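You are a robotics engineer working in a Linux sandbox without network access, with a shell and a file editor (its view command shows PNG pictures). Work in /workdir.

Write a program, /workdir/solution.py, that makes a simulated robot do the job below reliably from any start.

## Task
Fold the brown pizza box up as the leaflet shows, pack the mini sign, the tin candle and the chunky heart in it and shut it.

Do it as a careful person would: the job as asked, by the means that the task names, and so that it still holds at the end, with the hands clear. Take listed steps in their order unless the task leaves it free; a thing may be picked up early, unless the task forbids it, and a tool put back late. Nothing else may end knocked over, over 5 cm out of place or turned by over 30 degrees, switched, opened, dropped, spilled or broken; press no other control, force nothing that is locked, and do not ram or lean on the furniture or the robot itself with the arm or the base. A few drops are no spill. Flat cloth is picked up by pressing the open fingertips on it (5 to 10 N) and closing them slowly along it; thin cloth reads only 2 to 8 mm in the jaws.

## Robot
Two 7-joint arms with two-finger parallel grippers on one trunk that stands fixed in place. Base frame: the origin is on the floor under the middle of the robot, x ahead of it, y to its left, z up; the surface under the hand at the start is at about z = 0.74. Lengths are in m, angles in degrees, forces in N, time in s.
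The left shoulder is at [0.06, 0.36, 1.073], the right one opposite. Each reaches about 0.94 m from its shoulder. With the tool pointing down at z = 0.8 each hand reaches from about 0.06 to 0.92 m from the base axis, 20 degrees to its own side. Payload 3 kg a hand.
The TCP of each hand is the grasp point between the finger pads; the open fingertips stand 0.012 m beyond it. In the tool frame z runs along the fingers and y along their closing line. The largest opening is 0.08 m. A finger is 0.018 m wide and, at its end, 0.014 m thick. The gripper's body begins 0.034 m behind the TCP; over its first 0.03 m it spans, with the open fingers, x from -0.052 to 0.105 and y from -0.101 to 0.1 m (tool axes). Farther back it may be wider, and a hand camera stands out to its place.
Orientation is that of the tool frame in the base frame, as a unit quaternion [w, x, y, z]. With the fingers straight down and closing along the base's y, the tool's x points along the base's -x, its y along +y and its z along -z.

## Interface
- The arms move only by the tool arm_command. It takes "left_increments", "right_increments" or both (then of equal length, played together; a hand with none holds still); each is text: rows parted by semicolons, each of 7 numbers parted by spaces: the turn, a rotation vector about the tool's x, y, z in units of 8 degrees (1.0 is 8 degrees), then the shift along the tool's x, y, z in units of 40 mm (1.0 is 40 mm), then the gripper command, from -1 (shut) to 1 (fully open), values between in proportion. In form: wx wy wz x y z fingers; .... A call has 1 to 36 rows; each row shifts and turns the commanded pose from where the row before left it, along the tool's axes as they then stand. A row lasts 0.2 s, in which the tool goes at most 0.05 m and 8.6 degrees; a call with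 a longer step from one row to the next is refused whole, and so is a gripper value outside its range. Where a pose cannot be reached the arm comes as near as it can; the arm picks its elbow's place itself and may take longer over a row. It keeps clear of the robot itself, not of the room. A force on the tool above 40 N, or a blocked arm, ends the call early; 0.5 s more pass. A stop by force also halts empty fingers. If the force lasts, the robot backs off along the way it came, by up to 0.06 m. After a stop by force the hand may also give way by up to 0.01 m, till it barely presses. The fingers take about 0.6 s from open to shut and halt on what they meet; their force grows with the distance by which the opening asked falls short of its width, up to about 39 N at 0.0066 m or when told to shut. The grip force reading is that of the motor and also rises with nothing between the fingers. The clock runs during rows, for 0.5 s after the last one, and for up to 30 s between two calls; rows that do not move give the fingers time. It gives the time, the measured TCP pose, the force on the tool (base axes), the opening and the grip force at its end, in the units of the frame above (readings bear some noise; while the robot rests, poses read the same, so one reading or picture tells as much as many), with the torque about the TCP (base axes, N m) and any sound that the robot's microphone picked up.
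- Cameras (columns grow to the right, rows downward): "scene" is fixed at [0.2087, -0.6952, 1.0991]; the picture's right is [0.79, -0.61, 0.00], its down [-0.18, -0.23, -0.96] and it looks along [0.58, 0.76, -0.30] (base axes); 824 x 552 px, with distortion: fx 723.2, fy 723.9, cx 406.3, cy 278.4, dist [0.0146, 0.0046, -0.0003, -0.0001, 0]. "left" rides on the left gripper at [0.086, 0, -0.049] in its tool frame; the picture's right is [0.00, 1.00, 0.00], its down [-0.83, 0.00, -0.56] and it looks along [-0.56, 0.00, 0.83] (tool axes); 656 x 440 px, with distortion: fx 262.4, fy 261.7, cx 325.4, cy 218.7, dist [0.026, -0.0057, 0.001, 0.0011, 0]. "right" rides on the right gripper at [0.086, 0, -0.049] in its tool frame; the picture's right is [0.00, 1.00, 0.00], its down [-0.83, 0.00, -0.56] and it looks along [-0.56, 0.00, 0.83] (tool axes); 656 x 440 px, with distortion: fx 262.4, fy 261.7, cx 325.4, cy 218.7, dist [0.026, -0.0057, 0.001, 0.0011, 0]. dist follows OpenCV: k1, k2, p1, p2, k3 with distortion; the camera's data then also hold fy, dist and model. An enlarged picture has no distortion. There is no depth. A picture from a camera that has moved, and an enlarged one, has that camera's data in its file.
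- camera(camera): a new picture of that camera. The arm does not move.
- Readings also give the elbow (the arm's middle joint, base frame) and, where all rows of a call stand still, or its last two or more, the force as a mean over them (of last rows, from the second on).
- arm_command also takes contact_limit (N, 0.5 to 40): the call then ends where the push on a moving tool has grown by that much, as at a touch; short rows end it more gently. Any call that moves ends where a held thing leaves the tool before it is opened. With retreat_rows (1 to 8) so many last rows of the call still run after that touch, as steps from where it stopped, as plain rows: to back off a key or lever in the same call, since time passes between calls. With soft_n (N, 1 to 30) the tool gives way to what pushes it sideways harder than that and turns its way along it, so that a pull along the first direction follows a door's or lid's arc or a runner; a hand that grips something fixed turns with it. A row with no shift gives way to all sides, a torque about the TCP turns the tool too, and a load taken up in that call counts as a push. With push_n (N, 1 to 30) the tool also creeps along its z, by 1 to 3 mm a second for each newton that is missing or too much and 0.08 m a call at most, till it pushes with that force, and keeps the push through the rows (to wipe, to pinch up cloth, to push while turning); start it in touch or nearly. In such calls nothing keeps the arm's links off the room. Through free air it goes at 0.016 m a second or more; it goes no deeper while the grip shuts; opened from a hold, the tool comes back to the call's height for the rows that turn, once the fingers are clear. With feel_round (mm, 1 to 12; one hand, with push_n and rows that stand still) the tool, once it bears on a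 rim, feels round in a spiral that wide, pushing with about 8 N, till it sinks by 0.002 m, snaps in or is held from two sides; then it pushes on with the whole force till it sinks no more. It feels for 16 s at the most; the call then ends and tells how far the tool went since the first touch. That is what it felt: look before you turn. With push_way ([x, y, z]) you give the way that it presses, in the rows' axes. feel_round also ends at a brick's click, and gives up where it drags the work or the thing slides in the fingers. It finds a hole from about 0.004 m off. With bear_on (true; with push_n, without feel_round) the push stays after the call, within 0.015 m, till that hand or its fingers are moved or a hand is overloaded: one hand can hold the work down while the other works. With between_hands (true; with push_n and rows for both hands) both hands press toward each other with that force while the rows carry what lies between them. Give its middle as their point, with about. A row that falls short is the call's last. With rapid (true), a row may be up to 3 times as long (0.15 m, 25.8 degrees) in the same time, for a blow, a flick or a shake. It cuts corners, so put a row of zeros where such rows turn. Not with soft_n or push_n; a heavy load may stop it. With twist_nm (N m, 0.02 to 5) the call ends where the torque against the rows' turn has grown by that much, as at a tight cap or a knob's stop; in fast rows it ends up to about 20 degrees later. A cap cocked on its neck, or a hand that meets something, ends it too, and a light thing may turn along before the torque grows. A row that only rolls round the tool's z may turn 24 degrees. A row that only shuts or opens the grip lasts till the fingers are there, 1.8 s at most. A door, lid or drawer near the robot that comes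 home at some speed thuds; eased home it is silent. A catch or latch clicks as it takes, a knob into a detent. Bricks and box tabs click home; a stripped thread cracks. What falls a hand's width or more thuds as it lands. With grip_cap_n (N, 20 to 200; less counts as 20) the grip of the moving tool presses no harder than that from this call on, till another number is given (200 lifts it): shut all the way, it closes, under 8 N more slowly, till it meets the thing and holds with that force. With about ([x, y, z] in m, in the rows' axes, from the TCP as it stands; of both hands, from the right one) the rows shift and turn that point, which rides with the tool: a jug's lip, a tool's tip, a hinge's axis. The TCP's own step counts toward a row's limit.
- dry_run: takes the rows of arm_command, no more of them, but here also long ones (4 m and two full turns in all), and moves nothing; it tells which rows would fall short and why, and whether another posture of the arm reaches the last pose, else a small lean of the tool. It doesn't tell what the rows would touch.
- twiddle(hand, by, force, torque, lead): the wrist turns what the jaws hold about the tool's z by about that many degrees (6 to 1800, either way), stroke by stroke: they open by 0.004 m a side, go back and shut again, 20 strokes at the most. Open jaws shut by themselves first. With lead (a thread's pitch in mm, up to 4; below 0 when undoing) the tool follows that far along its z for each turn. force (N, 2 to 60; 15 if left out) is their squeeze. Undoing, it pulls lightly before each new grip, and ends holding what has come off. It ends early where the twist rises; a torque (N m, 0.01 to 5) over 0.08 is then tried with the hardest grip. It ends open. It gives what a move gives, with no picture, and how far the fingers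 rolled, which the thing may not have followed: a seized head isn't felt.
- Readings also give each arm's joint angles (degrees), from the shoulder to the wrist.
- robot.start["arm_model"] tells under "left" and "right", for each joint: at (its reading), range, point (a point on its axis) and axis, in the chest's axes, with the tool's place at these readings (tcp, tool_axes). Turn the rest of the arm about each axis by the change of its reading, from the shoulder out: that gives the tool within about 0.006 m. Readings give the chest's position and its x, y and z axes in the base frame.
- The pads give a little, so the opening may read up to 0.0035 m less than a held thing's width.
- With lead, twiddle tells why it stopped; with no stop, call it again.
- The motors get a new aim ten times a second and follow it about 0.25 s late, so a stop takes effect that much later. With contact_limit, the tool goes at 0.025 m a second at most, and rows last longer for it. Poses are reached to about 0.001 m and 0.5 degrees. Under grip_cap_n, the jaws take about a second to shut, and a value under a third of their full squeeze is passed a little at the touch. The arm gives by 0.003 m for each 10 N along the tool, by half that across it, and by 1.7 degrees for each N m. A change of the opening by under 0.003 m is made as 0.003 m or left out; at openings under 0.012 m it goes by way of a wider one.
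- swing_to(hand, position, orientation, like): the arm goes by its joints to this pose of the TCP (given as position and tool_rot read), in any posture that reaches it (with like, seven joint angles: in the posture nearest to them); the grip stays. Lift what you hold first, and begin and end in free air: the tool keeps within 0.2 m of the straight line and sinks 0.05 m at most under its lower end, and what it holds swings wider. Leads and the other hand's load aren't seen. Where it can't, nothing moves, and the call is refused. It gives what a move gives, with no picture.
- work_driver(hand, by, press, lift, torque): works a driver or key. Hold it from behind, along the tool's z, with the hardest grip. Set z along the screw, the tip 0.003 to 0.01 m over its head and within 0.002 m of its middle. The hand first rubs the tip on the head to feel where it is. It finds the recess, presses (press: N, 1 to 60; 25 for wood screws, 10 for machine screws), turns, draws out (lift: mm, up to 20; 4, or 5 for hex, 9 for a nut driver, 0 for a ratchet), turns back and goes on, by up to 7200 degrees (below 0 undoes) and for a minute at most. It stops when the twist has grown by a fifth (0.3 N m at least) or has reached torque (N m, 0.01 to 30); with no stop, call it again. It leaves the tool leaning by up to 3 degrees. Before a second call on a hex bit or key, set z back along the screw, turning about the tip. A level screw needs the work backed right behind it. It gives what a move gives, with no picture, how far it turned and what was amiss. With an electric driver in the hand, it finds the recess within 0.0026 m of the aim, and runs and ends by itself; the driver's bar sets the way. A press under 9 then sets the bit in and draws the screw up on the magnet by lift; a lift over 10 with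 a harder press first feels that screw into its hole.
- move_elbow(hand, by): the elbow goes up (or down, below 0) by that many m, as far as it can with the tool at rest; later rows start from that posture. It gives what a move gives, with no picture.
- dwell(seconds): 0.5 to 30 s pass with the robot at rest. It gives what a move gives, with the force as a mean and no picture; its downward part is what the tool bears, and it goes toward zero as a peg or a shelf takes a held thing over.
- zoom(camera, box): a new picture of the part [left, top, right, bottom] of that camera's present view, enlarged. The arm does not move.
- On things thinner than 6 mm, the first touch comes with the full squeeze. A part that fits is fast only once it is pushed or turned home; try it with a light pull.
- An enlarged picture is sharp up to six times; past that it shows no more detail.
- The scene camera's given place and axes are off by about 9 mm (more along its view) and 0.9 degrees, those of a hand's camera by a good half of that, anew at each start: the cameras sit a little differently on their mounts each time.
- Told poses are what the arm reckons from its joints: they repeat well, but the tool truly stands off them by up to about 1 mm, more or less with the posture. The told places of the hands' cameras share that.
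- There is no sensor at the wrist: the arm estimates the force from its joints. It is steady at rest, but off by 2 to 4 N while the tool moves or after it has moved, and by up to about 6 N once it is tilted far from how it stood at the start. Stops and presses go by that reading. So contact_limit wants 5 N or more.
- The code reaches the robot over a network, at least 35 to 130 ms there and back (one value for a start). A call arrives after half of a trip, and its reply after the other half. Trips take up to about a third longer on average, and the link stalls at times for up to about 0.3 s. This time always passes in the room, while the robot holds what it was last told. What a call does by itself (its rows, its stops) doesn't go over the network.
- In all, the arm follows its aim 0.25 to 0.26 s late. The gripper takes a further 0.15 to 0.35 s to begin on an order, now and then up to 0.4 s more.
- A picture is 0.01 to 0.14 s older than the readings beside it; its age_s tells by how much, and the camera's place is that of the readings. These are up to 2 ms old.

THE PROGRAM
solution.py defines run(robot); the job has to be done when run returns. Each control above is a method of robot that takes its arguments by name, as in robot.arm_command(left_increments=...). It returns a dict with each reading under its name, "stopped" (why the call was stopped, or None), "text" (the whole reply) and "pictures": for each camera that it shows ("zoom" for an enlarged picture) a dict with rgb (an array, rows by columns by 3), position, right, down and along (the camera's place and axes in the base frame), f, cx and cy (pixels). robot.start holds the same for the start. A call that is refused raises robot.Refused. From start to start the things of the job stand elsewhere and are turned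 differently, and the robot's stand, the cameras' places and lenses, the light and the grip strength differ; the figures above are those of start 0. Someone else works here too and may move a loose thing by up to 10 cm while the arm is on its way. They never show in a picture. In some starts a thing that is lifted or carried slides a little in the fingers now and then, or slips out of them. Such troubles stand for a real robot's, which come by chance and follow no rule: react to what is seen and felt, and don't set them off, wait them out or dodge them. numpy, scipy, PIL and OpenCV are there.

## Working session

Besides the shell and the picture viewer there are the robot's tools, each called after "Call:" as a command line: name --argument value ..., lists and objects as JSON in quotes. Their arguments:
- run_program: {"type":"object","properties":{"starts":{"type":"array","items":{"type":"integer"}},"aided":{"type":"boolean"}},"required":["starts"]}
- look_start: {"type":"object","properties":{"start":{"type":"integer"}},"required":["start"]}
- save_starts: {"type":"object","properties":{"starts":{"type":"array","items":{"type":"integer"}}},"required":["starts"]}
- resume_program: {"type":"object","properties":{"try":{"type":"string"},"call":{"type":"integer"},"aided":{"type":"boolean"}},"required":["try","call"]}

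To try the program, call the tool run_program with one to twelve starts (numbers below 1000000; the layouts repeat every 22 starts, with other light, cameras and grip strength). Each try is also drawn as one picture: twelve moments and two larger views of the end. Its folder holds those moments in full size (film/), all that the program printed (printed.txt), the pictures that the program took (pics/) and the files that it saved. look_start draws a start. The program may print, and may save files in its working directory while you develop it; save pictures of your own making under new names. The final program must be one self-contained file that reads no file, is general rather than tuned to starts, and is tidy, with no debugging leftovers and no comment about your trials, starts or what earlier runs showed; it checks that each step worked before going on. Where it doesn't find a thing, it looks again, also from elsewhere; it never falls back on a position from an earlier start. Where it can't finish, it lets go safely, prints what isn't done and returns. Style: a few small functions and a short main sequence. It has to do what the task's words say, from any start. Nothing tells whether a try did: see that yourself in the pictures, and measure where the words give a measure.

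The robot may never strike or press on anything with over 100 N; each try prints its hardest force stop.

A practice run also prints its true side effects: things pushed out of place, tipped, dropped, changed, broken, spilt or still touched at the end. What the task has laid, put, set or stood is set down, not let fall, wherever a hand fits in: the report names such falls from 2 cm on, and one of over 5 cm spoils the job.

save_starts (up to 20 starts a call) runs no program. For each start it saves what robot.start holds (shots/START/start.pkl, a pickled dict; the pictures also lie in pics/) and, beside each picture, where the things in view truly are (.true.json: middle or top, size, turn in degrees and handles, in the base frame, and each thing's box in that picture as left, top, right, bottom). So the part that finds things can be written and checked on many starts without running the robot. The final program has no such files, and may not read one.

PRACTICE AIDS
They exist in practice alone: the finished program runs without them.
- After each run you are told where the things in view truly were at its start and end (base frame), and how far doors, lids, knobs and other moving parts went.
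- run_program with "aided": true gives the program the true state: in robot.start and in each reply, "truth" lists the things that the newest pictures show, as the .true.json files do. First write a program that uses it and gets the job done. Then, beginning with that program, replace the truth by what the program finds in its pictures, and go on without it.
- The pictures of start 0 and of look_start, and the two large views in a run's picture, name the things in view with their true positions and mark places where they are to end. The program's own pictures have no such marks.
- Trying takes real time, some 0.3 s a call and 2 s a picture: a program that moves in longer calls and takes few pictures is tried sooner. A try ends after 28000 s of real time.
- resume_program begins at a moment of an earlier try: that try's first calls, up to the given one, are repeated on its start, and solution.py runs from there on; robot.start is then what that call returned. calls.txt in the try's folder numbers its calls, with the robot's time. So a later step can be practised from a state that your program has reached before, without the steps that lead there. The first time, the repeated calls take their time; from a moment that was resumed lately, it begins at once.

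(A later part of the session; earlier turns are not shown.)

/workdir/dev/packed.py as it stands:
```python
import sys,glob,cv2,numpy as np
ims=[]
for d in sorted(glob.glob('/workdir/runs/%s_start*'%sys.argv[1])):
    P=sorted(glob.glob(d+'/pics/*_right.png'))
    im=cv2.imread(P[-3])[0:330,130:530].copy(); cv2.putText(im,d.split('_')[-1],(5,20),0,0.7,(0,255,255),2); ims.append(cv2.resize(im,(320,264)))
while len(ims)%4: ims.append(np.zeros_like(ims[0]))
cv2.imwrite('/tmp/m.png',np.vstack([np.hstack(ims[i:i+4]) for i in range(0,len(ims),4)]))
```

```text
truly, parts that move: brown pizza box lid flap turns from 90 (shut) to 0 (open) degrees: 0 at the start, 0 to 172 on the way, 94.3 at the end; brown pizza box inner wall turns from 90 (shut) to 0 (open) degrees: 0 at the start, 0 to 109.1 on the way, 92.6 at the end; brown pizza box wall top turns from 90 (shut) to 0 (open) degrees: -0 at the start, -0.1 to 89.5 on the way, 86.6 at the end; brown pizza box front wall turns from 90 (shut) to 0 (open) degrees: -0 at the start, -0 to 92.1 on the way, 89.4 at the end; brown pizza box right lid wing turns from 90 (shut) to 0 (open) degrees: 0 at the start, 0 to 94.7 on the way, 87.7 at the end; brown pizza box right front ear turns from 90 (shut) to 0 (open) degrees: -0 at the start, -74 to 100.5 on the way, 89.6 at the end; brown pizza box lid turns from 90 (shut) to 0 (open) degrees: 0 at the start, -1.1 to 91.7 on the way, 91.7 at the end; brown pizza box left front ear turns from 90 (shut) to 0 (open) degrees: -0 at the start, -75 to 103.5 on the way, 89.6 at the end

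start 5016: the program ran to its end; ended at 915 s after 401 calls; force stops 0; side effects: none; picture: runs/184_start5016/film.png
truly, at the start (base frame, m): brown pizza box middle [0.717, 0.07, 0.741], turned 166.0 degrees; mini sign middle [0.622, -0.328, 0.751], turned 2.0 degrees; brown pizza box inside top [0.717, 0.068, 0.743], turned 166.0 degrees; tin candle middle [0.754, -0.321, 0.756], turned -12.0 degrees; chunky heart middle [0.87, 0.33, 0.75], turned -91.0 degrees; brown pizza box lid flap middle [0.635, -0.252, 0.741], turned to 0.0 degrees (shut 90.0, open 0.0); brown pizza box right lid wing middle [0.563, -0.128, 0.741], turned to 0.0 degrees (shut 90.0, open 0.0); brown pizza box lid middle [0.661, -0.15, 0.741], turned to 0.0 degrees (shut 90.0, open 0.0); brown pizza box right front ear middle [0.639, 0.211, 0.741], turned to -0.0 degrees (shut 90.0, open 0.0); brown pizza box right side middle [0.61, 0.097, 0.741], turned to 0.0 degrees (shut 90.0, open 0.0); brown pizza box left lid wing middle [0.758, -0.178, 0.741], turned to 0.0 degrees (shut 90.0, open 0.0); brown pizza box right back ear middle [0.582, -0.015, 0.741], turned to 0.0 degrees (shut 90.0, open 0.0); brown pizza box front wall middle [0.746, 0.182, 0.741], turned to -0.0 degrees (shut 90.0, open 0.0); brown pizza box wall top middle [0.753, 0.208, 0.741], turned to -0.0 degrees (shut 90.0, open 0.0); brown pizza box inner wall middle [0.759, 0.234, 0.741], turned to 0.0 degrees (shut 90.0, open 0.0); brown pizza box back wall middle [0.689, -0.043, 0.741], turned to -0.0 degrees (shut 90.0, open 0.0)
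truly, at the end (base frame, m): brown pizza box middle [0.634, 0.044, 0.741], turned 121.0 degrees; brown pizza box lid middle [0.63, 0.042, 0.786], turned to 91.7 degrees (shut 90.0, open 0.0); brown pizza box wall top middle [0.71, 0.09, 0.79], turned to 85.8 degrees (shut 90.0, open 0.0); brown pizza box right lid wing middle [0.59, 0.114, 0.767], turned to 87.7 degrees (shut 90.0, open 0.0); brown pizza box right side middle [0.59, 0.119, 0.766], turned to 89.4 degrees (shut 90.0, open 0.0); brown pizza box left lid wing middle [0.675, -0.027, 0.767], turned to 87.7 degrees (shut 90.0, open 0.0); brown pizza box left side middle [0.679, -0.03, 0.766], turned to 89.4 degrees (shut 90.0, open 0.0); brown pizza box inner wall middle [0.707, 0.088, 0.766], turned to 93.3 degrees (shut 90.0, open 0.0); brown pizza box lid flap middle [0.702, 0.086, 0.763], turned to 94.0 degrees (shut 90.0, open 0.0); brown pizza box front wall middle [0.713, 0.092, 0.766], turned to 89.4 degrees (shut 90.0, open 0.0); brown pizza box back wall middle [0.556, -0.003, 0.766], turned to 90.5 degrees (shut 90.0, open 0.0); box leaflet middle [1.033, -0.099, 0.873], turned -101.0 degrees
truly, parts that move: brown pizza box lid flap turns from 90 (shut) to 0 (open) degrees: 0 at the start, 0 to 172 on the way, 94 at the end; brown pizza box right lid wing turns from 90 (shut) to 0 (open) degrees: 0 at the start, 0 to 95.2 on the way, 87.7 at the end; brown pizza box lid turns from 90 (shut) to 0 (open) degrees: 0 at the start, -1.2 to 91.7 on the way, 91.7 at the end; brown pizza box right front ear turns from 90 (shut) to 0 (open) degrees: -0 at the start, -73.6 to 99.1 on the way, 89.6 at the end; brown pizza box right side turns from 90 (shut) to 0 (open) degrees: 0 at the start, 0 to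 159.5 on the way, 89.4 at the end; brown pizza box left lid wing turns from 90 (shut) to 0 (open) degrees: 0 at the start, 0 to 104.9 on the way, 87.7 at the end; brown pizza box right back ear turns from 90 (shut) to 0 (open) degrees: 0 at the start, -73.6 to 90 on the way, 90 at the end; brown pizza box front wall turns from 90 (shut) to 0 (open) degrees: -0 at the start, -0 to 91.7 on the way, 89.4 at the end

start 5017: the program ran to its end; ended at 934 s after 407 calls; force stops 0; side effects: none; picture: runs/184_start5017/film.png
truly, at the start (base frame, m): brown pizza box middle [0.655, 0.013, 0.741], turned 151.0 degrees; mini sign middle [0.562, -0.413, 0.751], turned 77.0 degrees; brown pizza box inside top [0.655, 0.011, 0.743], turned 151.0 degrees; tin candle middle [0.686, -0.427, 0.756], turned 11.0 degrees; chunky heart middle [0.795, 0.261, 0.75], turned -158.0 degrees; brown pizza box wall top middle [0.726, 0.138, 0.741], turned to -0.0 degrees (shut 90.0, open 0.0); brown pizza box front wall middle [0.712, 0.114, 0.741], turned to -0.0 degrees (shut 90.0, open 0.0); brown pizza box inner wall middle [0.739, 0.161, 0.741], turned to 0.0 degrees (shut 90.0, open 0.0); brown pizza box right front ear middle [0.617, 0.169, 0.741], turned to -0.0 degrees (shut 90.0, open 0.0); brown pizza box lid flap middle [0.492, -0.277, 0.741], turned to 0.0 degrees (shut 90.0, open 0.0); brown pizza box lid middle [0.544, -0.184, 0.741], turned to -0.0 degrees (shut 90.0, open 0.0); brown pizza box right side middle [0.559, 0.067, 0.741], turned to 0.0 degrees (shut 90.0, open 0.0); brown pizza box left front ear middle [0.809, 0.061, 0.741], turned to -0.0 degrees (shut 90.0, open 0.0); brown pizza box right lid wing middle [0.455, -0.138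, 0.741], turned to 0.0 degrees (shut 90.0, open 0.0); brown pizza box left lid wing middle [0.63, -0.237, 0.741], turned to 0.0 degrees (shut 90.0, open 0.0); brown pizza box left side middle [0.752, -0.042, 0.741], turned to 0.0 degrees (shut 90.0, open 0.0)
truly, at the end (base frame, m): brown pizza box middle [0.588, 0.007, 0.741], turned 122.0 degrees; brown pizza box inside top [0.586, 0.006, 0.743], turned 122.0 degrees; brown pizza box lid middle [0.584, 0.005, 0.786], turned to 91.7 degrees (shut 90.0, open 0.0); brown pizza box wall top middle [0.663, 0.054, 0.79], turned to 84.1 degrees (shut 90.0, open 0.0); brown pizza box right lid wing middle [0.543, 0.077, 0.767], turned to 87.7 degrees (shut 90.0, open 0.0); brown pizza box right side middle [0.542, 0.081, 0.766], turned to 89.4 degrees (shut 90.0, open 0.0); brown pizza box left lid wing middle [0.629, -0.064, 0.767], turned to 87.7 degrees (shut 90.0, open 0.0); brown pizza box left side middle [0.633, -0.067, 0.766], turned to 89.4 degrees (shut 90.0, open 0.0); brown pizza box inner wall middle [0.66, 0.052, 0.767], turned to 95.0 degrees (shut 90.0, open 0.0); brown pizza box lid flap middle [0.656, 0.049, 0.763], turned to 93.6 degrees (shut 90.0, open 0.0); brown pizza box front wall middle [0.666, 0.055, 0.766], turned to 89.4 degrees (shut 90.0, open 0.0); brown pizza box right back ear middle [0.481, 0.012, 0.766], turned to 90.0 degrees (shut 90.0, open 0.0); brown pizza box back wall middle [0.51, -0.04, 0.766], turned to 90.5 degrees (shut 90.0, open 0.0); box leaflet middle [0.993, -0.02, 0.873], turned -80.0 degrees
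truly, parts that move: brown pizza box wall top turns from 90 (shut) to 0 (open) degrees: -0 at the start, -0.1 to 88.6 on the way, 84.1 at the end; brown pizza box front wall turns from 90 (shut) to 0 (open) degrees: -0 at the start, -0 to 91.3 on the way, 89.4 at the end; brown pizza box inner wall turns from 90 (shut) to 0 (open) degrees: 0 at the start, 0 to 117.2 on the way, 95 at the end; brown pizza box right front ear turns from 90 (shut) to 0 (open) degrees: -0 at the start, -75.7 to 99.6 on the way, 89.6 at the end; brown pizza box lid flap turns from 90 (shut) to 0 (open) degrees: 0 at the start, 0 to 172 on the way, 93.6 at the end; brown pizza box lid turns from 90 (shut) to 0 (open) degrees: -0 at the start, -1.1 to 91.7 on the way, 91.7 at the end; brown pizza box right side turns from 90 (shut) to 0 (open) degrees: 0 at the start, -0.2 to 160.2 on the way, 89.4 at the end; brown pizza box left front ear turns from 90 (shut) to 0 (open) degrees: -0 at the start, -76.2 to 97.3 on the way, 89.6 at the end

start 5018: the program ran to its end; ended at 957 s after 415 calls; force stops 0; side effects: none; picture: runs/184_start5018/film.png
truly, at the start (base frame, m): brown pizza box middle [0.71, 0.164, 0.741], turned 165.0 degrees; mini sign middle [0.58, -0.241, 0.751], turned -24.0 degrees; brown pizza box inside top [0.709, 0.162, 0.743], turned 165.0 degrees; tin candle middle [0.815, -0.269, 0.756], turned 53.0 degrees; chunky heart middle [0.875, 0.364, 0.75], turned 29.0 degrees; brown pizza box right front ear middle [0.633, 0.305, 0.741], turned to -0.0 degrees (shut 90.0, open 0.0); brown pizza box right side middle [0.603, 0.192, 0.741], turned to 0.0 degrees (shut 90.0, open 0.0); brown pizza box front wall middle [0.739, 0.276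, 0.741], turned to -0.0 degrees (shut 90.0, open 0.0); brown pizza box wall top middle [0.746, 0.302, 0.741], turned to -0.0 degrees (shut 90.0, open 0.0); brown pizza box lid flap middle [0.625, -0.158, 0.741], turned to 0.0 degrees (shut 90.0, open 0.0); brown pizza box inner wall middle [0.753, 0.328, 0.741], turned to 0.0 degrees (shut 90.0, open 0.0); brown pizza box right back ear middle [0.574, 0.08, 0.741], turned to 0.0 degrees (shut 90.0, open 0.0); brown pizza box left lid wing middle [0.749, -0.084, 0.741], turned to 0.0 degrees (shut 90.0, open 0.0); brown pizza box lid middle [0.652, -0.055, 0.741], turned to 0.0 degrees (shut 90.0, open 0.0); brown pizza box right lid wing middle [0.554, -0.033, 0.741], turned to 0.0 degrees (shut 90.0, open 0.0); brown pizza box back wall middle [0.68, 0.052, 0.741], turned to -0.0 degrees (shut 90.0, open 0.0)
truly, at the end (base frame, m): brown pizza box middle [0.584, 0.009, 0.741], turned 119.0 degrees; brown pizza box lid middle [0.58, 0.007, 0.786], turned to 91.7 degrees (shut 90.0, open 0.0); brown pizza box wall top middle [0.661, 0.052, 0.79], turned to 83.3 degrees (shut 90.0, open 0.0); brown pizza box right lid wing middle [0.542, 0.08, 0.767], turned to 87.7 degrees (shut 90.0, open 0.0); brown pizza box right side middle [0.542, 0.085, 0.766], turned to 89.4 degrees (shut 90.0, open 0.0); brown pizza box inner wall middle [0.658, 0.05, 0.767], turned to 95.8 degrees (shut 90.0, open 0.0); brown pizza box left lid wing middle [0.623, -0.064, 0.767], turned to 87.7 degrees (shut 90.0, open 0.0); brown pizza box left side middle [0.627, -0.067, 0.766], turned to 89.4 degrees (shut 90.0, open 0.0); brown pizza box lid flap middle [0.654, 0.048, 0.763], turned to 93.9 degrees (shut 90.0, open 0.0); brown pizza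 box front wall middle [0.664, 0.054, 0.766], turned to 89.4 degrees (shut 90.0, open 0.0); brown pizza box right back ear middle [0.478, 0.018, 0.766], turned to 90.0 degrees (shut 90.0, open 0.0); brown pizza box left back ear middle [0.537, -0.086, 0.766], turned to 90.0 degrees (shut 90.0, open 0.0); brown pizza box back wall middle [0.504, -0.036, 0.766], turned to 90.5 degrees (shut 90.0, open 0.0); box leaflet middle [0.989, -0.049, 0.873], turned -93.0 degrees; tea towel middle [0.658, -0.507, 0.757], its own corners [[0.784, -0.505, 0.742], [0.689, -0.497, 0.741], [0.535, -0.575, 0.741], [0.607, -0.465, 0.755]], 19% lying open
truly, parts that move: brown pizza box right front ear turns from 90 (shut) to 0 (open) degrees: -0 at the start, -74.6 to 98.7 on the way, 89.6 at the end; brown pizza box right side turns from 90 (shut) to 0 (open) degrees: 0 at the start, -0.1 to 159.8 on the way, 89.4 at the end; brown pizza box front wall turns from 90 (shut) to 0 (open) degrees: -0 at the start, -0.1 to 91.8 on the way, 89.4 at the end; brown pizza box wall top turns from 90 (shut) to 0 (open) degrees: -0 at the start, -0 to 88.5 on the way, 83.3 at the end; brown pizza box lid flap turns from 90 (shut) to 0 (open) degrees: 0 at the start, 0 to 172 on the way, 93.9 at the end; brown pizza box inner wall turns from 90 (shut) to 0 (open) degrees: 0 at the start, 0 to 121.1 on the way, 95.8 at the end; brown pizza box right back ear turns from 90 (shut) to 0 (open) degrees: 0 at the start, -74.5 to 90 on the way, 90 at the end; brown pizza box left lid wing turns from 90 (shut) to 0 (open) degrees: 0 at the start, 0 to 102.1 on the way, 87.7 at the end

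start 5019: the program ran to its end; ended at 925 s after 403 calls; force stops 0; side effects: none; picture: runs/184_start5019/film.png
truly, at the start (base frame, m): brown pizza box middle [0.686, 0.124, 0.741], turned -177.0 degrees; mini sign middle [0.883, -0.27, 0.751], turned 90.0 degrees; brown pizza box inside top [0.686, 0.123, 0.743], turned -177.0 degrees; tin candle middle [0.52, -0.265, 0.756], turned -45.0 degrees; chunky heart middle [0.555, 0.321, 0.75], turned -93.0 degrees; brown pizza box right front ear middle [0.569, 0.235, 0.741], turned to -0.0 degrees (shut 90.0, open 0.0); brown pizza box right lid wing middle [0.598, -0.111, 0.741], turned to 0.0 degrees (shut 90.0, open 0.0); brown pizza box wall top middle [0.677, 0.267, 0.741], turned to -0.0 degrees (shut 90.0, open 0.0); brown pizza box front wall middle [0.679, 0.24, 0.741], turned to -0.0 degrees (shut 90.0, open 0.0); brown pizza box right side middle [0.575, 0.118, 0.741], turned to 0.0 degrees (shut 90.0, open 0.0); brown pizza box inner wall middle [0.676, 0.294, 0.741], turned to 0.0 degrees (shut 90.0, open 0.0); brown pizza box right back ear middle [0.582, 0.003, 0.741], turned to 0.0 degrees (shut 90.0, open 0.0); brown pizza box lid middle [0.699, -0.102, 0.741], turned to 0.0 degrees (shut 90.0, open 0.0); brown pizza box lid flap middle [0.705, -0.207, 0.741], turned to 0.0 degrees (shut 90.0, open 0.0); brown pizza box left front ear middle [0.789, 0.248, 0.741], turned to -0.0 degrees (shut 90.0, open 0.0); brown pizza box back wall middle [0.692, 0.009, 0.741], turned to -0.0 degrees (shut 90.0, open 0.0)
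truly, at the end (base frame, m): brown pizza box middle [0.531, -0.03, 0.741], turned 120.0 degrees; brown pizza box inside top [0.53, -0.03, 0.743], turned 120.0 degrees; brown pizza box lid middle [0.527, -0.032, 0.786], turned to 91.7 degrees (shut 90.0, open 0.0); brown pizza box wall top middle [0.608, 0.014, 0.79], turned to 85.8 degrees (shut 90.0, open 0.0); brown pizza box right lid wing middle [0.489, 0.041, 0.767], turned to 87.7 degrees (shut 90.0, open 0.0); brown pizza box right side middle [0.488, 0.046, 0.766], turned to 89.4 degrees (shut 90.0, open 0.0); brown pizza box left lid wing middle [0.571, -0.102, 0.767], turned to 87.7 degrees (shut 90.0, open 0.0); brown pizza box left side middle [0.574, -0.105, 0.766], turned to 89.4 degrees (shut 90.0, open 0.0); brown pizza box inner wall middle [0.605, 0.012, 0.766], turned to 93.4 degrees (shut 90.0, open 0.0); brown pizza box lid flap middle [0.601, 0.01, 0.763], turned to 93.7 degrees (shut 90.0, open 0.0); brown pizza box front wall middle [0.611, 0.016, 0.766], turned to 89.4 degrees (shut 90.0, open 0.0); brown pizza box left back ear middle [0.484, -0.125, 0.766], turned to 90.0 degrees (shut 90.0, open 0.0); brown pizza box back wall middle [0.452, -0.075, 0.766], turned to 90.5 degrees (shut 90.0, open 0.0); tea towel middle [0.608, -0.557, 0.757], its own corners [[0.734, -0.555, 0.742], [0.639, -0.547, 0.741], [0.485, -0.625, 0.741], [0.557, -0.515, 0.755]], 19% lying open; box leaflet middle [0.939, 0.03, 0.873], turned -85.0 degrees
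truly, parts that move: brown pizza box right front ear turns from 90 (shut) to 0 (open) degrees: -0 at the start, -75 to 99.5 on the way, 89.6 at the end; brown pizza box right lid wing turns from 90 (shut) to 0 (open) degrees: 0 at the start, 0 to 94.6 on the way, 87.7 at the end; brown pizza box wall top turns from 90 (shut) to 0 (open) degrees: -0 at the start, -0 to 89.2 on the way, 85.8 at the end; brown pizza box front wall turns from 90 (shut) to 0 (open) degrees: -0 at the start, -0.1 to 91.8 on the way, 89.4 at the end; brown pizza box right side turns from 90 (shut) to 0 (open) degrees: 0 at the start, 0 to 159.9 on the way, 89.4 at the end; brown pizza box inner wall turns from 90 (shut) to 0 (open) degrees: 0 at the start, 0 to 111 on the way, 93.4 at the end; brown pizza box right back ear turns from 90 (shut) to 0 (open) degrees: 0 at the start, -75 to 90 on the way, 90 at the end; brown pizza box lid turns from 90 (shut) to 0 (open) degrees: 0 at the start, -1 to 91.7 on the way, 91.7 at the end

start 5020: the program ran to its end; ended at 901 s after 398 calls; force stops 1, the hardest at 40 N; side effects: none; picture: runs/184_start5020/film.png
truly, at the start (base frame, m): brown pizza box middle [0.723, -0.142, 0.741], turned -175.0 degrees; mini sign middle [0.576, -0.48, 0.751], turned -153.0 degrees; brown pizza box inside top [0.723, -0.144, 0.743], turned -175.0 degrees; tin candle middle [0.553, -0.352, 0.756], turned 82.0 degrees; chunky heart middle [0.829, 0.226, 0.75], turned -1.0 degrees; brown pizza box right lid wing middle [0.641, -0.379, 0.741], turned to 0.0 degrees (shut 90.0, open 0.0); brown pizza box right back ear middle [0.622, -0.266, 0.741], turned to 0.0 degrees (shut 90.0, open 0.0); brown pizza box right front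 ear middle [0.603, -0.034, 0.741], turned to -0.0 degrees (shut 90.0, open 0.0); tea towel middle [0.658, -0.657, 0.757], its own corners [[0.785, -0.655, 0.742], [0.689, -0.647, 0.741], [0.535, -0.725, 0.741], [0.607, -0.615, 0.755]], 19% lying open; brown pizza box lid flap middle [0.75, -0.473, 0.741], turned to 0.0 degrees (shut 90.0, open 0.0); brown pizza box lid middle [0.741, -0.368, 0.741], turned to 0.0 degrees (shut 90.0, open 0.0); brown pizza box right side middle [0.613, -0.151, 0.741], turned to 0.0 degrees (shut 90.0, open 0.0); brown pizza box inner wall middle [0.709, 0.027, 0.741], turned to 0.0 degrees (shut 90.0, open 0.0); brown pizza box wall top middle [0.711, 0.0, 0.741], turned to -0.0 degrees (shut 90.0, open 0.0); brown pizza box back wall middle [0.732, -0.258, 0.741], turned to -0.0 degrees (shut 90.0, open 0.0); brown pizza box front wall middle [0.713, -0.027, 0.741], turned to -0.0 degrees (shut 90.0, open 0.0)
truly, at the end (base frame, m): brown pizza box middle [0.584, 0.009, 0.741], turned 120.0 degrees; brown pizza box inside top [0.582, 0.009, 0.743], turned 120.0 degrees; brown pizza box lid middle [0.58, 0.007, 0.786], turned to 91.7 degrees (shut 90.0, open 0.0); brown pizza box wall top middle [0.661, 0.054, 0.79], turned to 85.2 degrees (shut 90.0, open 0.0); brown pizza box right lid wing middle [0.541, 0.08, 0.767], turned to 87.7 degrees (shut 90.0, open 0.0); brown pizza box right side middle [0.541, 0.085, 0.766], turned to 89.4 degrees (shut 90.0, open 0.0); brown pizza box left lid wing middle [0.623, -0.063, 0.767], turned to 87.7 degrees (shut 90.0, open 0.0); brown pizza box left side middle [0.627, -0.066, 0.766], turned to 89.4 degrees (shut 90.0, open 0.0); brown pizza box inner wall middle [0.657, 0.052, 0.766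], turned to 93.9 degrees (shut 90.0, open 0.0); brown pizza box lid flap middle [0.653, 0.049, 0.763], turned to 94.6 degrees (shut 90.0, open 0.0); brown pizza box front wall middle [0.663, 0.055, 0.766], turned to 89.4 degrees (shut 90.0, open 0.0); brown pizza box right back ear middle [0.478, 0.017, 0.766], turned to 90.0 degrees (shut 90.0, open 0.0); brown pizza box back wall middle [0.505, -0.036, 0.766], turned to 90.5 degrees (shut 90.0, open 0.0); box leaflet middle [0.964, -0.154, 0.873], turned -88.0 degrees
truly, parts that move: brown pizza box right lid wing turns from 90 (shut) to 0 (open) degrees: 0 at the start, 0 to 99.7 on the way, 87.7 at the end; brown pizza box right back ear turns from 90 (shut) to 0 (open) degrees: 0 at the start, -75.9 to 90 on the way, 90 at the end; brown pizza box right front ear turns from 90 (shut) to 0 (open) degrees: -0 at the start, -76 to 99.2 on the way, 89.6 at the end; brown pizza box lid flap turns from 90 (shut) to 0 (open) degrees: 0 at the start, 0 to 172 on the way, 94.6 at the end; brown pizza box lid turns from 90 (shut) to 0 (open) degrees: 0 at the start, -1.2 to 91.7 on the way, 91.7 at the end; brown pizza box right side turns from 90 (shut) to 0 (open) degrees: 0 at the start, 0 to 160.3 on the way, 89.4 at the end; brown pizza box inner wall turns from 90 (shut) to 0 (open) degrees: 0 at the start, 0 to 114.2 on the way, 93.9 at the end; brown pizza box wall top turns from 90 (shut) to 0 (open) degrees: -0 at the start, -0 to 89 on the way, 85.2 at the end

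start 5021: the program ran to its end; ended at 886 s after 381 calls; force stops 0; side effects: none; picture: runs/184_start5021/film.png
truly, at the start (base frame, m): brown pizza box middle [0.674, -0.013, 0.741], turned -171.0 degrees; mini sign middle [0.636, -0.451, 0.751], turned -148.0 degrees; brown pizza box inside top [0.674, -0.015, 0.743], turned -171.0 degrees; tin candle middle [0.804, -0.434, 0.756], turned -43.0 degrees; chunky heart middle [0.719, 0.238, 0.75], turned 158.0 degrees; brown pizza box right front ear middle [0.546, 0.086, 0.741], turned to -0.0 degrees (shut 90.0, open 0.0); brown pizza box wall top middle [0.652, 0.128, 0.741], turned to -0.0 degrees (shut 90.0, open 0.0); brown pizza box inner wall middle [0.648, 0.155, 0.741], turned to 0.0 degrees (shut 90.0, open 0.0); brown pizza box front wall middle [0.656, 0.101, 0.741], turned to -0.0 degrees (shut 90.0, open 0.0); brown pizza box right side middle [0.564, -0.03, 0.741], turned to -0.0 degrees (shut 90.0, open 0.0); brown pizza box right lid wing middle [0.609, -0.255, 0.741], turned to 0.0 degrees (shut 90.0, open 0.0); brown pizza box right back ear middle [0.582, -0.144, 0.741], turned to 0.0 degrees (shut 90.0, open 0.0); brown pizza box lid flap middle [0.725, -0.342, 0.741], turned to 0.0 degrees (shut 90.0, open 0.0); brown pizza box lid middle [0.708, -0.237, 0.741], turned to 0.0 degrees (shut 90.0, open 0.0); brown pizza box left front ear middle [0.765, 0.12, 0.741], turned to -0.0 degrees (shut 90.0, open 0.0); brown pizza box left side middle [0.783, 0.004, 0.741], turned to 0.0 degrees (shut 90.0, open 0.0)
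truly, at the end (base frame, m): brown pizza box middle [0.632, 0.045, 0.741], turned 120.0 degrees; brown pizza box lid middle [0.628, 0.042, 0.786], turned to 91.7 degrees (shut 90.0, open 0.0); brown pizza box wall top middle [0.709, 0.09, 0.79], turned to 83.0 degrees (shut 90.0, open 0.0); brown pizza box right lid wing middle [0.589, 0.115, 0.767], turned to 87.7 degrees (shut 90.0, open 0.0); brown pizza box right side middle [0.588, 0.12, 0.766], turned to 89.4 degrees (shut 90.0, open 0.0); brown pizza box left lid wing middle [0.672, -0.028, 0.767], turned to 87.7 degrees (shut 90.0, open 0.0); brown pizza box left side middle [0.676, -0.03, 0.766], turned to 89.4 degrees (shut 90.0, open 0.0); brown pizza box inner wall middle [0.705, 0.088, 0.767], turned to 96.1 degrees (shut 90.0, open 0.0); brown pizza box lid flap middle [0.701, 0.085, 0.763], turned to 94.0 degrees (shut 90.0, open 0.0); brown pizza box front wall middle [0.712, 0.091, 0.766], turned to 89.4 degrees (shut 90.0, open 0.0); brown pizza box right back ear middle [0.526, 0.052, 0.766], turned to 90.0 degrees (shut 90.0, open 0.0); brown pizza box back wall middle [0.553, -0.001, 0.766], turned to 90.5 degrees (shut 90.0, open 0.0); box leaflet middle [0.984, -0.027, 0.873], turned -89.0 degrees
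truly, parts that move: brown pizza box right front ear turns from 90 (shut) to 0 (open) degrees: -0 at the start, -74.4 to 99.1 on the way, 89.6 at the end; brown pizza box wall top turns from 90 (shut) to 0 (open) degrees: -0 at the start, -0 to 88.2 on the way, 83 at the end; brown pizza box inner wall turns from 90 (shut) to 0 (open) degrees: 0 at the start, 0 to 118.8 on the way, 96.1 at the end; brown pizza box front wall turns from 90 (shut) to 0 (open) degrees: -0 at the start, -0 to 91.8 on the way, 89.4 at the end; brown pizza box right side turns from 90 (shut) to 0 (open) degrees: -0 at the start, -0 to 159.8 on the way, 89.4 at the end; brown pizza box right lid wing turns from 90 (shut) to 0 (open) degrees: 0 at the start, 0 to 91.2 on the way, 87.7 at the end; brown pizza box right back ear turns from 90 (shut) to 0 (open) degrees: 0 at the start, -74.4 to 90 on the way, 90 at the end; brown pizza box lid flap turns from 90 (shut) to 0 (open) degrees: 0 at the start, 0 to 172 on the way, 94 at the end

start 5022: the program ran to its end; ended at 930 s after 421 calls; force stops 0; side effects: none; picture: runs/184_start5022/film.png
truly, at the start (base frame, m): brown pizza box middle [0.574, 0.095, 0.741], turned -177.0 degrees; mini sign middle [0.618, -0.327, 0.751], turned -92.0 degrees; brown pizza box inside top [0.574, 0.094, 0.743], turned -177.0 degrees; tin candle middle [0.844, -0.317, 0.756], turned -105.0 degrees; chunky heart middle [0.659, 0.348, 0.75], turned 83.0 degrees; brown pizza box left front ear middle [0.678, 0.219, 0.741], turned to -0.0 degrees (shut 90.0, open 0.0); brown pizza box wall top middle [0.566, 0.238, 0.741], turned to -0.0 degrees (shut 90.0, open 0.0); brown pizza box inner wall middle [0.564, 0.265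, 0.741], turned to 0.0 degrees (shut 90.0, open 0.0); brown pizza box front wall middle [0.567, 0.211, 0.741], turned to -0.0 degrees (shut 90.0, open 0.0); brown pizza box right lid wing middle [0.486, -0.139, 0.741], turned to 0.0 degrees (shut 90.0, open 0.0); brown pizza box lid flap middle [0.593, -0.236, 0.741], turned to 0.0 degrees (shut 90.0, open 0.0); brown pizza box left side middle [0.684, 0.102, 0.741], turned to 0.0 degrees (shut 90.0, open 0.0); brown pizza box lid middle [0.587, -0.131, 0.741], turned to 0.0 degrees (shut 90.0, open 0.0); brown pizza box right front ear middle [0.457, 0.206, 0.741], turned to -0.0 degrees (shut 90.0, open 0.0); brown pizza box right back ear middle [0.47, -0.026, 0.741], turned to 0.0 degrees (shut 90.0, open 0.0); brown pizza box right side middle [0.463, 0.089, 0.741], turned to -0.0 degrees (shut 90.0, open 0.0)
truly, at the end (base frame, m): brown pizza box middle [0.534, -0.028, 0.741], turned 120.0 degrees; brown pizza box lid middle [0.53, -0.03, 0.786], turned to 91.7 degrees (shut 90.0, open 0.0); brown pizza box wall top middle [0.611, 0.017, 0.79], turned to 82.0 degrees (shut 90.0, open 0.0); brown pizza box right lid wing middle [0.491, 0.043, 0.767], turned to 87.7 degrees (shut 90.0, open 0.0); brown pizza box right side middle [0.49, 0.047, 0.766], turned to 89.4 degrees (shut 90.0, open 0.0); brown pizza box left lid wing middle [0.574, -0.1, 0.767], turned to 87.7 degrees (shut 90.0, open 0.0); brown pizza box left side middle [0.578, -0.103, 0.766], turned to 89.4 degrees (shut 90.0, open 0.0); brown pizza box inner wall middle [0.607, 0.015, 0.767], turned to 97.1 degrees (shut 90.0, open 0.0); brown pizza box lid flap middle [0.603, 0.012, 0.763], turned to 94.2 degrees (shut 90.0, open 0.0); brown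 pizza box front wall middle [0.613, 0.018, 0.766], turned to 89.5 degrees (shut 90.0, open 0.0); brown pizza box right back ear middle [0.428, -0.021, 0.766], turned to 90.0 degrees (shut 90.0, open 0.0); brown pizza box left back ear middle [0.488, -0.124, 0.766], turned to 90.0 degrees (shut 90.0, open 0.0); brown pizza box back wall middle [0.455, -0.074, 0.766], turned to 90.5 degrees (shut 90.0, open 0.0); box leaflet middle [0.935, -0.007, 0.873], turned -84.0 degrees; tea towel middle [0.608, -0.557, 0.757], its own corners [[0.734, -0.555, 0.742], [0.639, -0.547, 0.741], [0.485, -0.625, 0.741], [0.557, -0.516, 0.755]], 19% lying open
truly, parts that move: brown pizza box left front ear turns from 90 (shut) to 0 (open) degrees: -0 at the start, -76.5 to 99.5 on the way, 89.6 at the end; brown pizza box wall top turns from 90 (shut) to 0 (open) degrees: -0 at the start, -0 to 87.5 on the way, 82 at the end; brown pizza box inner wall turns from 90 (shut) to 0 (open) degrees: 0 at the start, 0 to 118.9 on the way, 97.1 at the end; brown pizza box front wall turns from 90 (shut) to 0 (open) degrees: -0 at the start, -0 to 91.5 on the way, 89.5 at the end; brown pizza box right lid wing turns from 90 (shut) to 0 (open) degrees: 0 at the start, 0 to 94.5 on the way, 87.7 at the end; brown pizza box lid flap turns from 90 (shut) to 0 (open) degrees: 0 at the start, 0 to 172 on the way, 94.2 at the end; brown pizza box left side turns from 90 (shut) to 0 (open) degrees: 0 at the start, 0 to 160.4 on the way, 89.4 at the end; brown pizza box lid turns from 90 (shut) to 0 (open) degrees: 0 at the start, -1.2 to 91.7 on the way, 91.7 at the end

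start 5023: the program ran to its end; ended at 904 s after 410 calls; force stops 0; side effects: none; picture: runs/184_start5023/film.png
truly, at the start (base frame, m): brown pizza box middle [0.677, 0.002, 0.741], turned -175.0 degrees; mini sign middle [0.704, -0.484, 0.751], turned -45.0 degrees; brown pizza box inside top [0.677, 0.0, 0.743], turned -175.0 degrees; tin candle middle [0.903, -0.381, 0.756], turned -3.0 degrees; chunky heart middle [0.797, 0.251, 0.75], turned -23.0 degrees; brown pizza box right front ear middle [0.557, 0.109, 0.741], turned to -0.0 degrees (shut 90.0, open 0.0); brown pizza box inner wall middle [0.662, 0.171, 0.741], turned to 0.0 degrees (shut 90.0, open 0.0); brown pizza box wall top middle [0.665, 0.145, 0.741], turned to -0.0 degrees (shut 90.0, open 0.0); brown pizza box front wall middle [0.667, 0.117, 0.741], turned to -0.0 degrees (shut 90.0, open 0.0); brown pizza box right lid wing middle [0.597, -0.235, 0.741], turned to 0.0 degrees (shut 90.0, open 0.0); brown pizza box lid flap middle [0.707, -0.329, 0.741], turned to 0.0 degrees (shut 90.0, open 0.0); brown pizza box right side middle [0.567, -0.008, 0.741], turned to 0.0 degrees (shut 90.0, open 0.0); brown pizza box lid middle [0.697, -0.223, 0.741], turned to 0.0 degrees (shut 90.0, open 0.0); brown pizza box left front ear middle [0.777, 0.129, 0.741], turned to -0.0 degrees (shut 90.0, open 0.0); brown pizza box right back ear middle [0.577, -0.123, 0.741], turned to 0.0 degrees (shut 90.0, open 0.0); brown pizza box left lid wing middle [0.798, -0.218, 0.741], turned to 0.0 degrees (shut 90.0, open 0.0)
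truly, at the end (base frame, m): brown pizza box middle [0.633, 0.046, 0.741], turned 120.0 degrees; brown pizza box inside top [0.631, 0.045, 0.743], turned 120.0 degrees; brown pizza box lid middle [0.629, 0.044, 0.786], turned to 91.7 degrees (shut 90.0, open 0.0); brown pizza box wall top middle [0.709, 0.091, 0.79], turned to 85.4 degrees (shut 90.0, open 0.0); brown pizza box right lid wing middle [0.589, 0.117, 0.767], turned to 87.7 degrees (shut 90.0, open 0.0); brown pizza box right side middle [0.589, 0.121, 0.766], turned to 89.4 degrees (shut 90.0, open 0.0); brown pizza box left lid wing middle [0.673, -0.026, 0.767], turned to 87.7 degrees (shut 90.0, open 0.0); brown pizza box left side middle [0.676, -0.029, 0.766], turned to 89.4 degrees (shut 90.0, open 0.0); brown pizza box inner wall middle [0.706, 0.089, 0.766], turned to 93.7 degrees (shut 90.0, open 0.0); brown pizza box lid flap middle [0.702, 0.086, 0.763], turned to 93.9 degrees (shut 90.0, open 0.0); brown pizza box front wall middle [0.712, 0.092, 0.766], turned to 89.4 degrees (shut 90.0, open 0.0); brown pizza box back wall middle [0.554, 0.0, 0.766], turned to 90.5 degrees (shut 90.0, open 0.0); box leaflet middle [1.041, 0.049, 0.873], turned -98.0 degrees
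truly, parts that move: brown pizza box right front ear turns from 90 (shut) to 0 (open) degrees: -0 at the start, -74.6 to 100.6 on the way, 89.6 at the end; brown pizza box inner wall turns from 90 (shut) to 0 (open) degrees: 0 at the start, 0 to 115.9 on the way, 93.7 at the end; brown pizza box wall top turns from 90 (shut) to 0 (open) degrees: -0 at the start, -0 to 89 on the way, 85.4 at the end; brown pizza box front wall turns from 90 (shut) to 0 (open) degrees: -0 at the start, -0 to 91.4 on the way, 89.4 at the end; brown pizza box right lid wing turns from 90 (shut) to 0 (open) degrees: 0 at the start, 0 to 92.6 on the way, 87.7 at the end; brown pizza box lid flap turns from 90 (shut) to 0 (open) degrees: 0 at the start, 0 to 172 on the way, 93.9 at the end; brown pizza box right side turns from 90 (shut) to 0 (open) degrees: 0 at the start, -0.4 to 159.8 on the way, 89.4 at the end; brown pizza box lid turns from 90 (shut) to 0 (open) degrees: 0 at the start, -1.1 to 91.7 on the way, 91.7 at the end

start 5024: the program ran to its end; ended at 985 s after 429 calls; force stops 0; side effects: none; picture: runs/184_start5024/film.png
truly, at the start (base frame, m): brown pizza box middle [0.713, 0.007, 0.741], turned -174.0 degrees; mini sign middle [0.608, -0.37, 0.751], turned 36.0 degrees; brown pizza box inside top [0.713, 0.005, 0.743], turned -174.0 degrees; tin candle middle [0.925, -0.337, 0.756], turned -84.0 degrees; chunky heart middle [0.644, 0.253, 0.75], turned 78.0 degrees; brown pizza box right front ear middle [0.591, 0.112, 0.741], turned to -0.0 degrees (shut 90.0, open 0.0); brown pizza box inner wall middle [0.695, 0.176, 0.741], turned to 0.0 degrees (shut 90.0, open 0.0); brown pizza box wall top middle [0.698, 0.149, 0.741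], turned to -0.0 degrees (shut 90.0, open 0.0); brown pizza box front wall middle [0.701, 0.122, 0.741], turned to -0.0 degrees (shut 90.0, open 0.0); brown pizza box right side middle [0.603, -0.005, 0.741], turned to 0.0 degrees (shut 90.0, open 0.0); brown pizza box right lid wing middle [0.638, -0.232, 0.741], turned to 0.0 degrees (shut 90.0, open 0.0); brown pizza box right back ear middle [0.616, -0.119, 0.741], turned to 0.0 degrees (shut 90.0, open 0.0); brown pizza box left front ear middle [0.81, 0.136, 0.741], turned to -0.0 degrees (shut 90.0, open 0.0); brown pizza box lid middle [0.737, -0.218, 0.741], turned to 0.0 degrees (shut 90.0, open 0.0); brown pizza box back wall middle [0.726, -0.108, 0.741], turned to -0.0 degrees (shut 90.0, open 0.0); brown pizza box lid flap middle [0.749, -0.323, 0.741], turned to 0.0 degrees (shut 90.0, open 0.0)
truly, at the end (base frame, m): brown pizza box middle [0.538, -0.03, 0.741], turned 122.0 degrees; brown pizza box inside top [0.536, -0.031, 0.743], turned 122.0 degrees; brown pizza box lid middle [0.534, -0.032, 0.786], turned to 91.7 degrees (shut 90.0, open 0.0); brown pizza box wall top middle [0.613, 0.017, 0.79], turned to 86.1 degrees (shut 90.0, open 0.0); brown pizza box right lid wing middle [0.492, 0.039, 0.767], turned to 87.7 degrees (shut 90.0, open 0.0); brown pizza box right side middle [0.492, 0.044, 0.766], turned to 89.4 degrees (shut 90.0, open 0.0); brown pizza box left lid wing middle [0.58, -0.101, 0.767], turned to 87.7 degrees (shut 90.0, open 0.0); brown pizza box left side middle [0.584, -0.103, 0.766], turned to 89.4 degrees (shut 90.0, open 0.0); brown pizza box inner wall middle [0.61, 0.015, 0.766], turned to 93.0 degrees (shut 90.0, open 0.0); brown pizza box lid flap middle [0.605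, 0.012, 0.763], turned to 94.1 degrees (shut 90.0, open 0.0); brown pizza box front wall middle [0.616, 0.019, 0.766], turned to 89.4 degrees (shut 90.0, open 0.0); brown pizza box back wall middle [0.46, -0.078, 0.766], turned to 90.5 degrees (shut 90.0, open 0.0); box leaflet middle [0.963, -0.001, 0.873], turned -85.0 degrees
truly, parts that move: brown pizza box right front ear turns from 90 (shut) to 0 (open) degrees: -0 at the start, -76.3 to 99.2 on the way, 89.6 at the end; brown pizza box inner wall turns from 90 (shut) to 0 (open) degrees: 0 at the start, 0 to 112.7 on the way, 93 at the end; brown pizza box wall top turns from 90 (shut) to 0 (open) degrees: -0 at the start, -0 to 89.5 on the way, 86.1 at the end; brown pizza box front wall turns from 90 (shut) to 0 (open) degrees: -0 at the start, -0 to 91.2 on the way, 89.4 at the end; brown pizza box right side turns from 90 (shut) to 0 (open) degrees: 0 at the start, 0 to 160.4 on the way, 89.4 at the end; brown pizza box right lid wing turns from 90 (shut) to 0 (open) degrees: 0 at the start, 0 to 95.3 on the way, 87.7 at the end; brown pizza box right back ear turns from 90 (shut) to 0 (open) degrees: 0 at the start, -76.3 to 90 on the way, 90 at the end; brown pizza box left front ear turns from 90 (shut) to 0 (open) degrees: -0 at the start, -76.8 to 96.6 on the way, 89.6 at the end
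```

```bash
cd /workdir && for d in runs/184_start*; do echo "== $d"; cat $d/printed.txt; done; python3 dev/packed.py 184; grep -n -i "force" runs/184_start5020/calls.txt | head
```

```text
== runs/184_start5013
== runs/184_start5014
== runs/184_start5015
== runs/184_start5016
== runs/184_start5017
== runs/184_start5018
== runs/184_start5019
== runs/184_start5020
== runs/184_start5021
== runs/184_start5022
== runs/184_start5023
== runs/184_start5024
```

View /tmp/m.png

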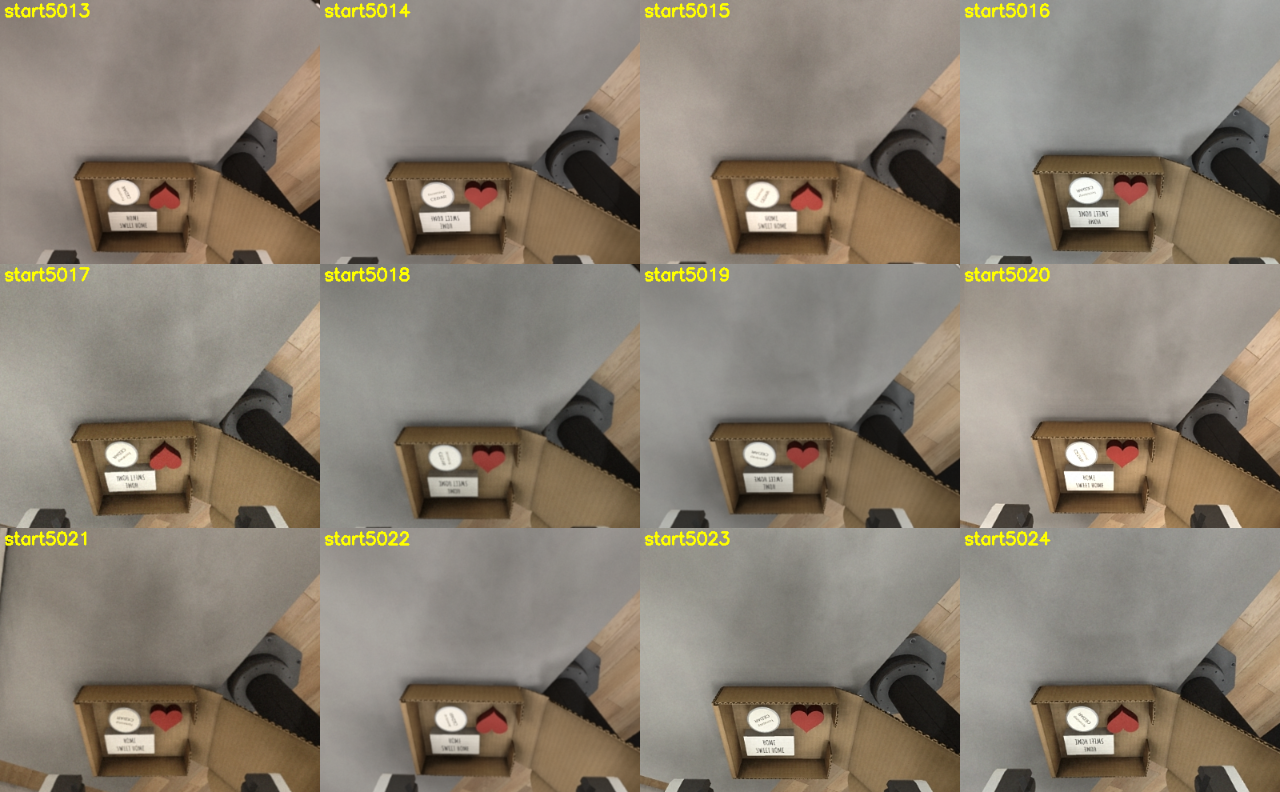

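```bash
cd /workdir && ls runs/184_start5020 | head; head -5 runs/184_start5020/calls.txt | cut -c1-250; grep -n -i -E "stop|left the|slip|thud" runs/184_start50*/calls.txt | cut -c1-220 | grep -v -i "contact" | head -40
```

```text
calls.txt
film
film.png
pics
printed.txt
solution.py
1 2.0 s arm_command
2 2.0 s camera
3 2.1 s camera
4 5.3 s arm_command
5 5.4 s camera
```

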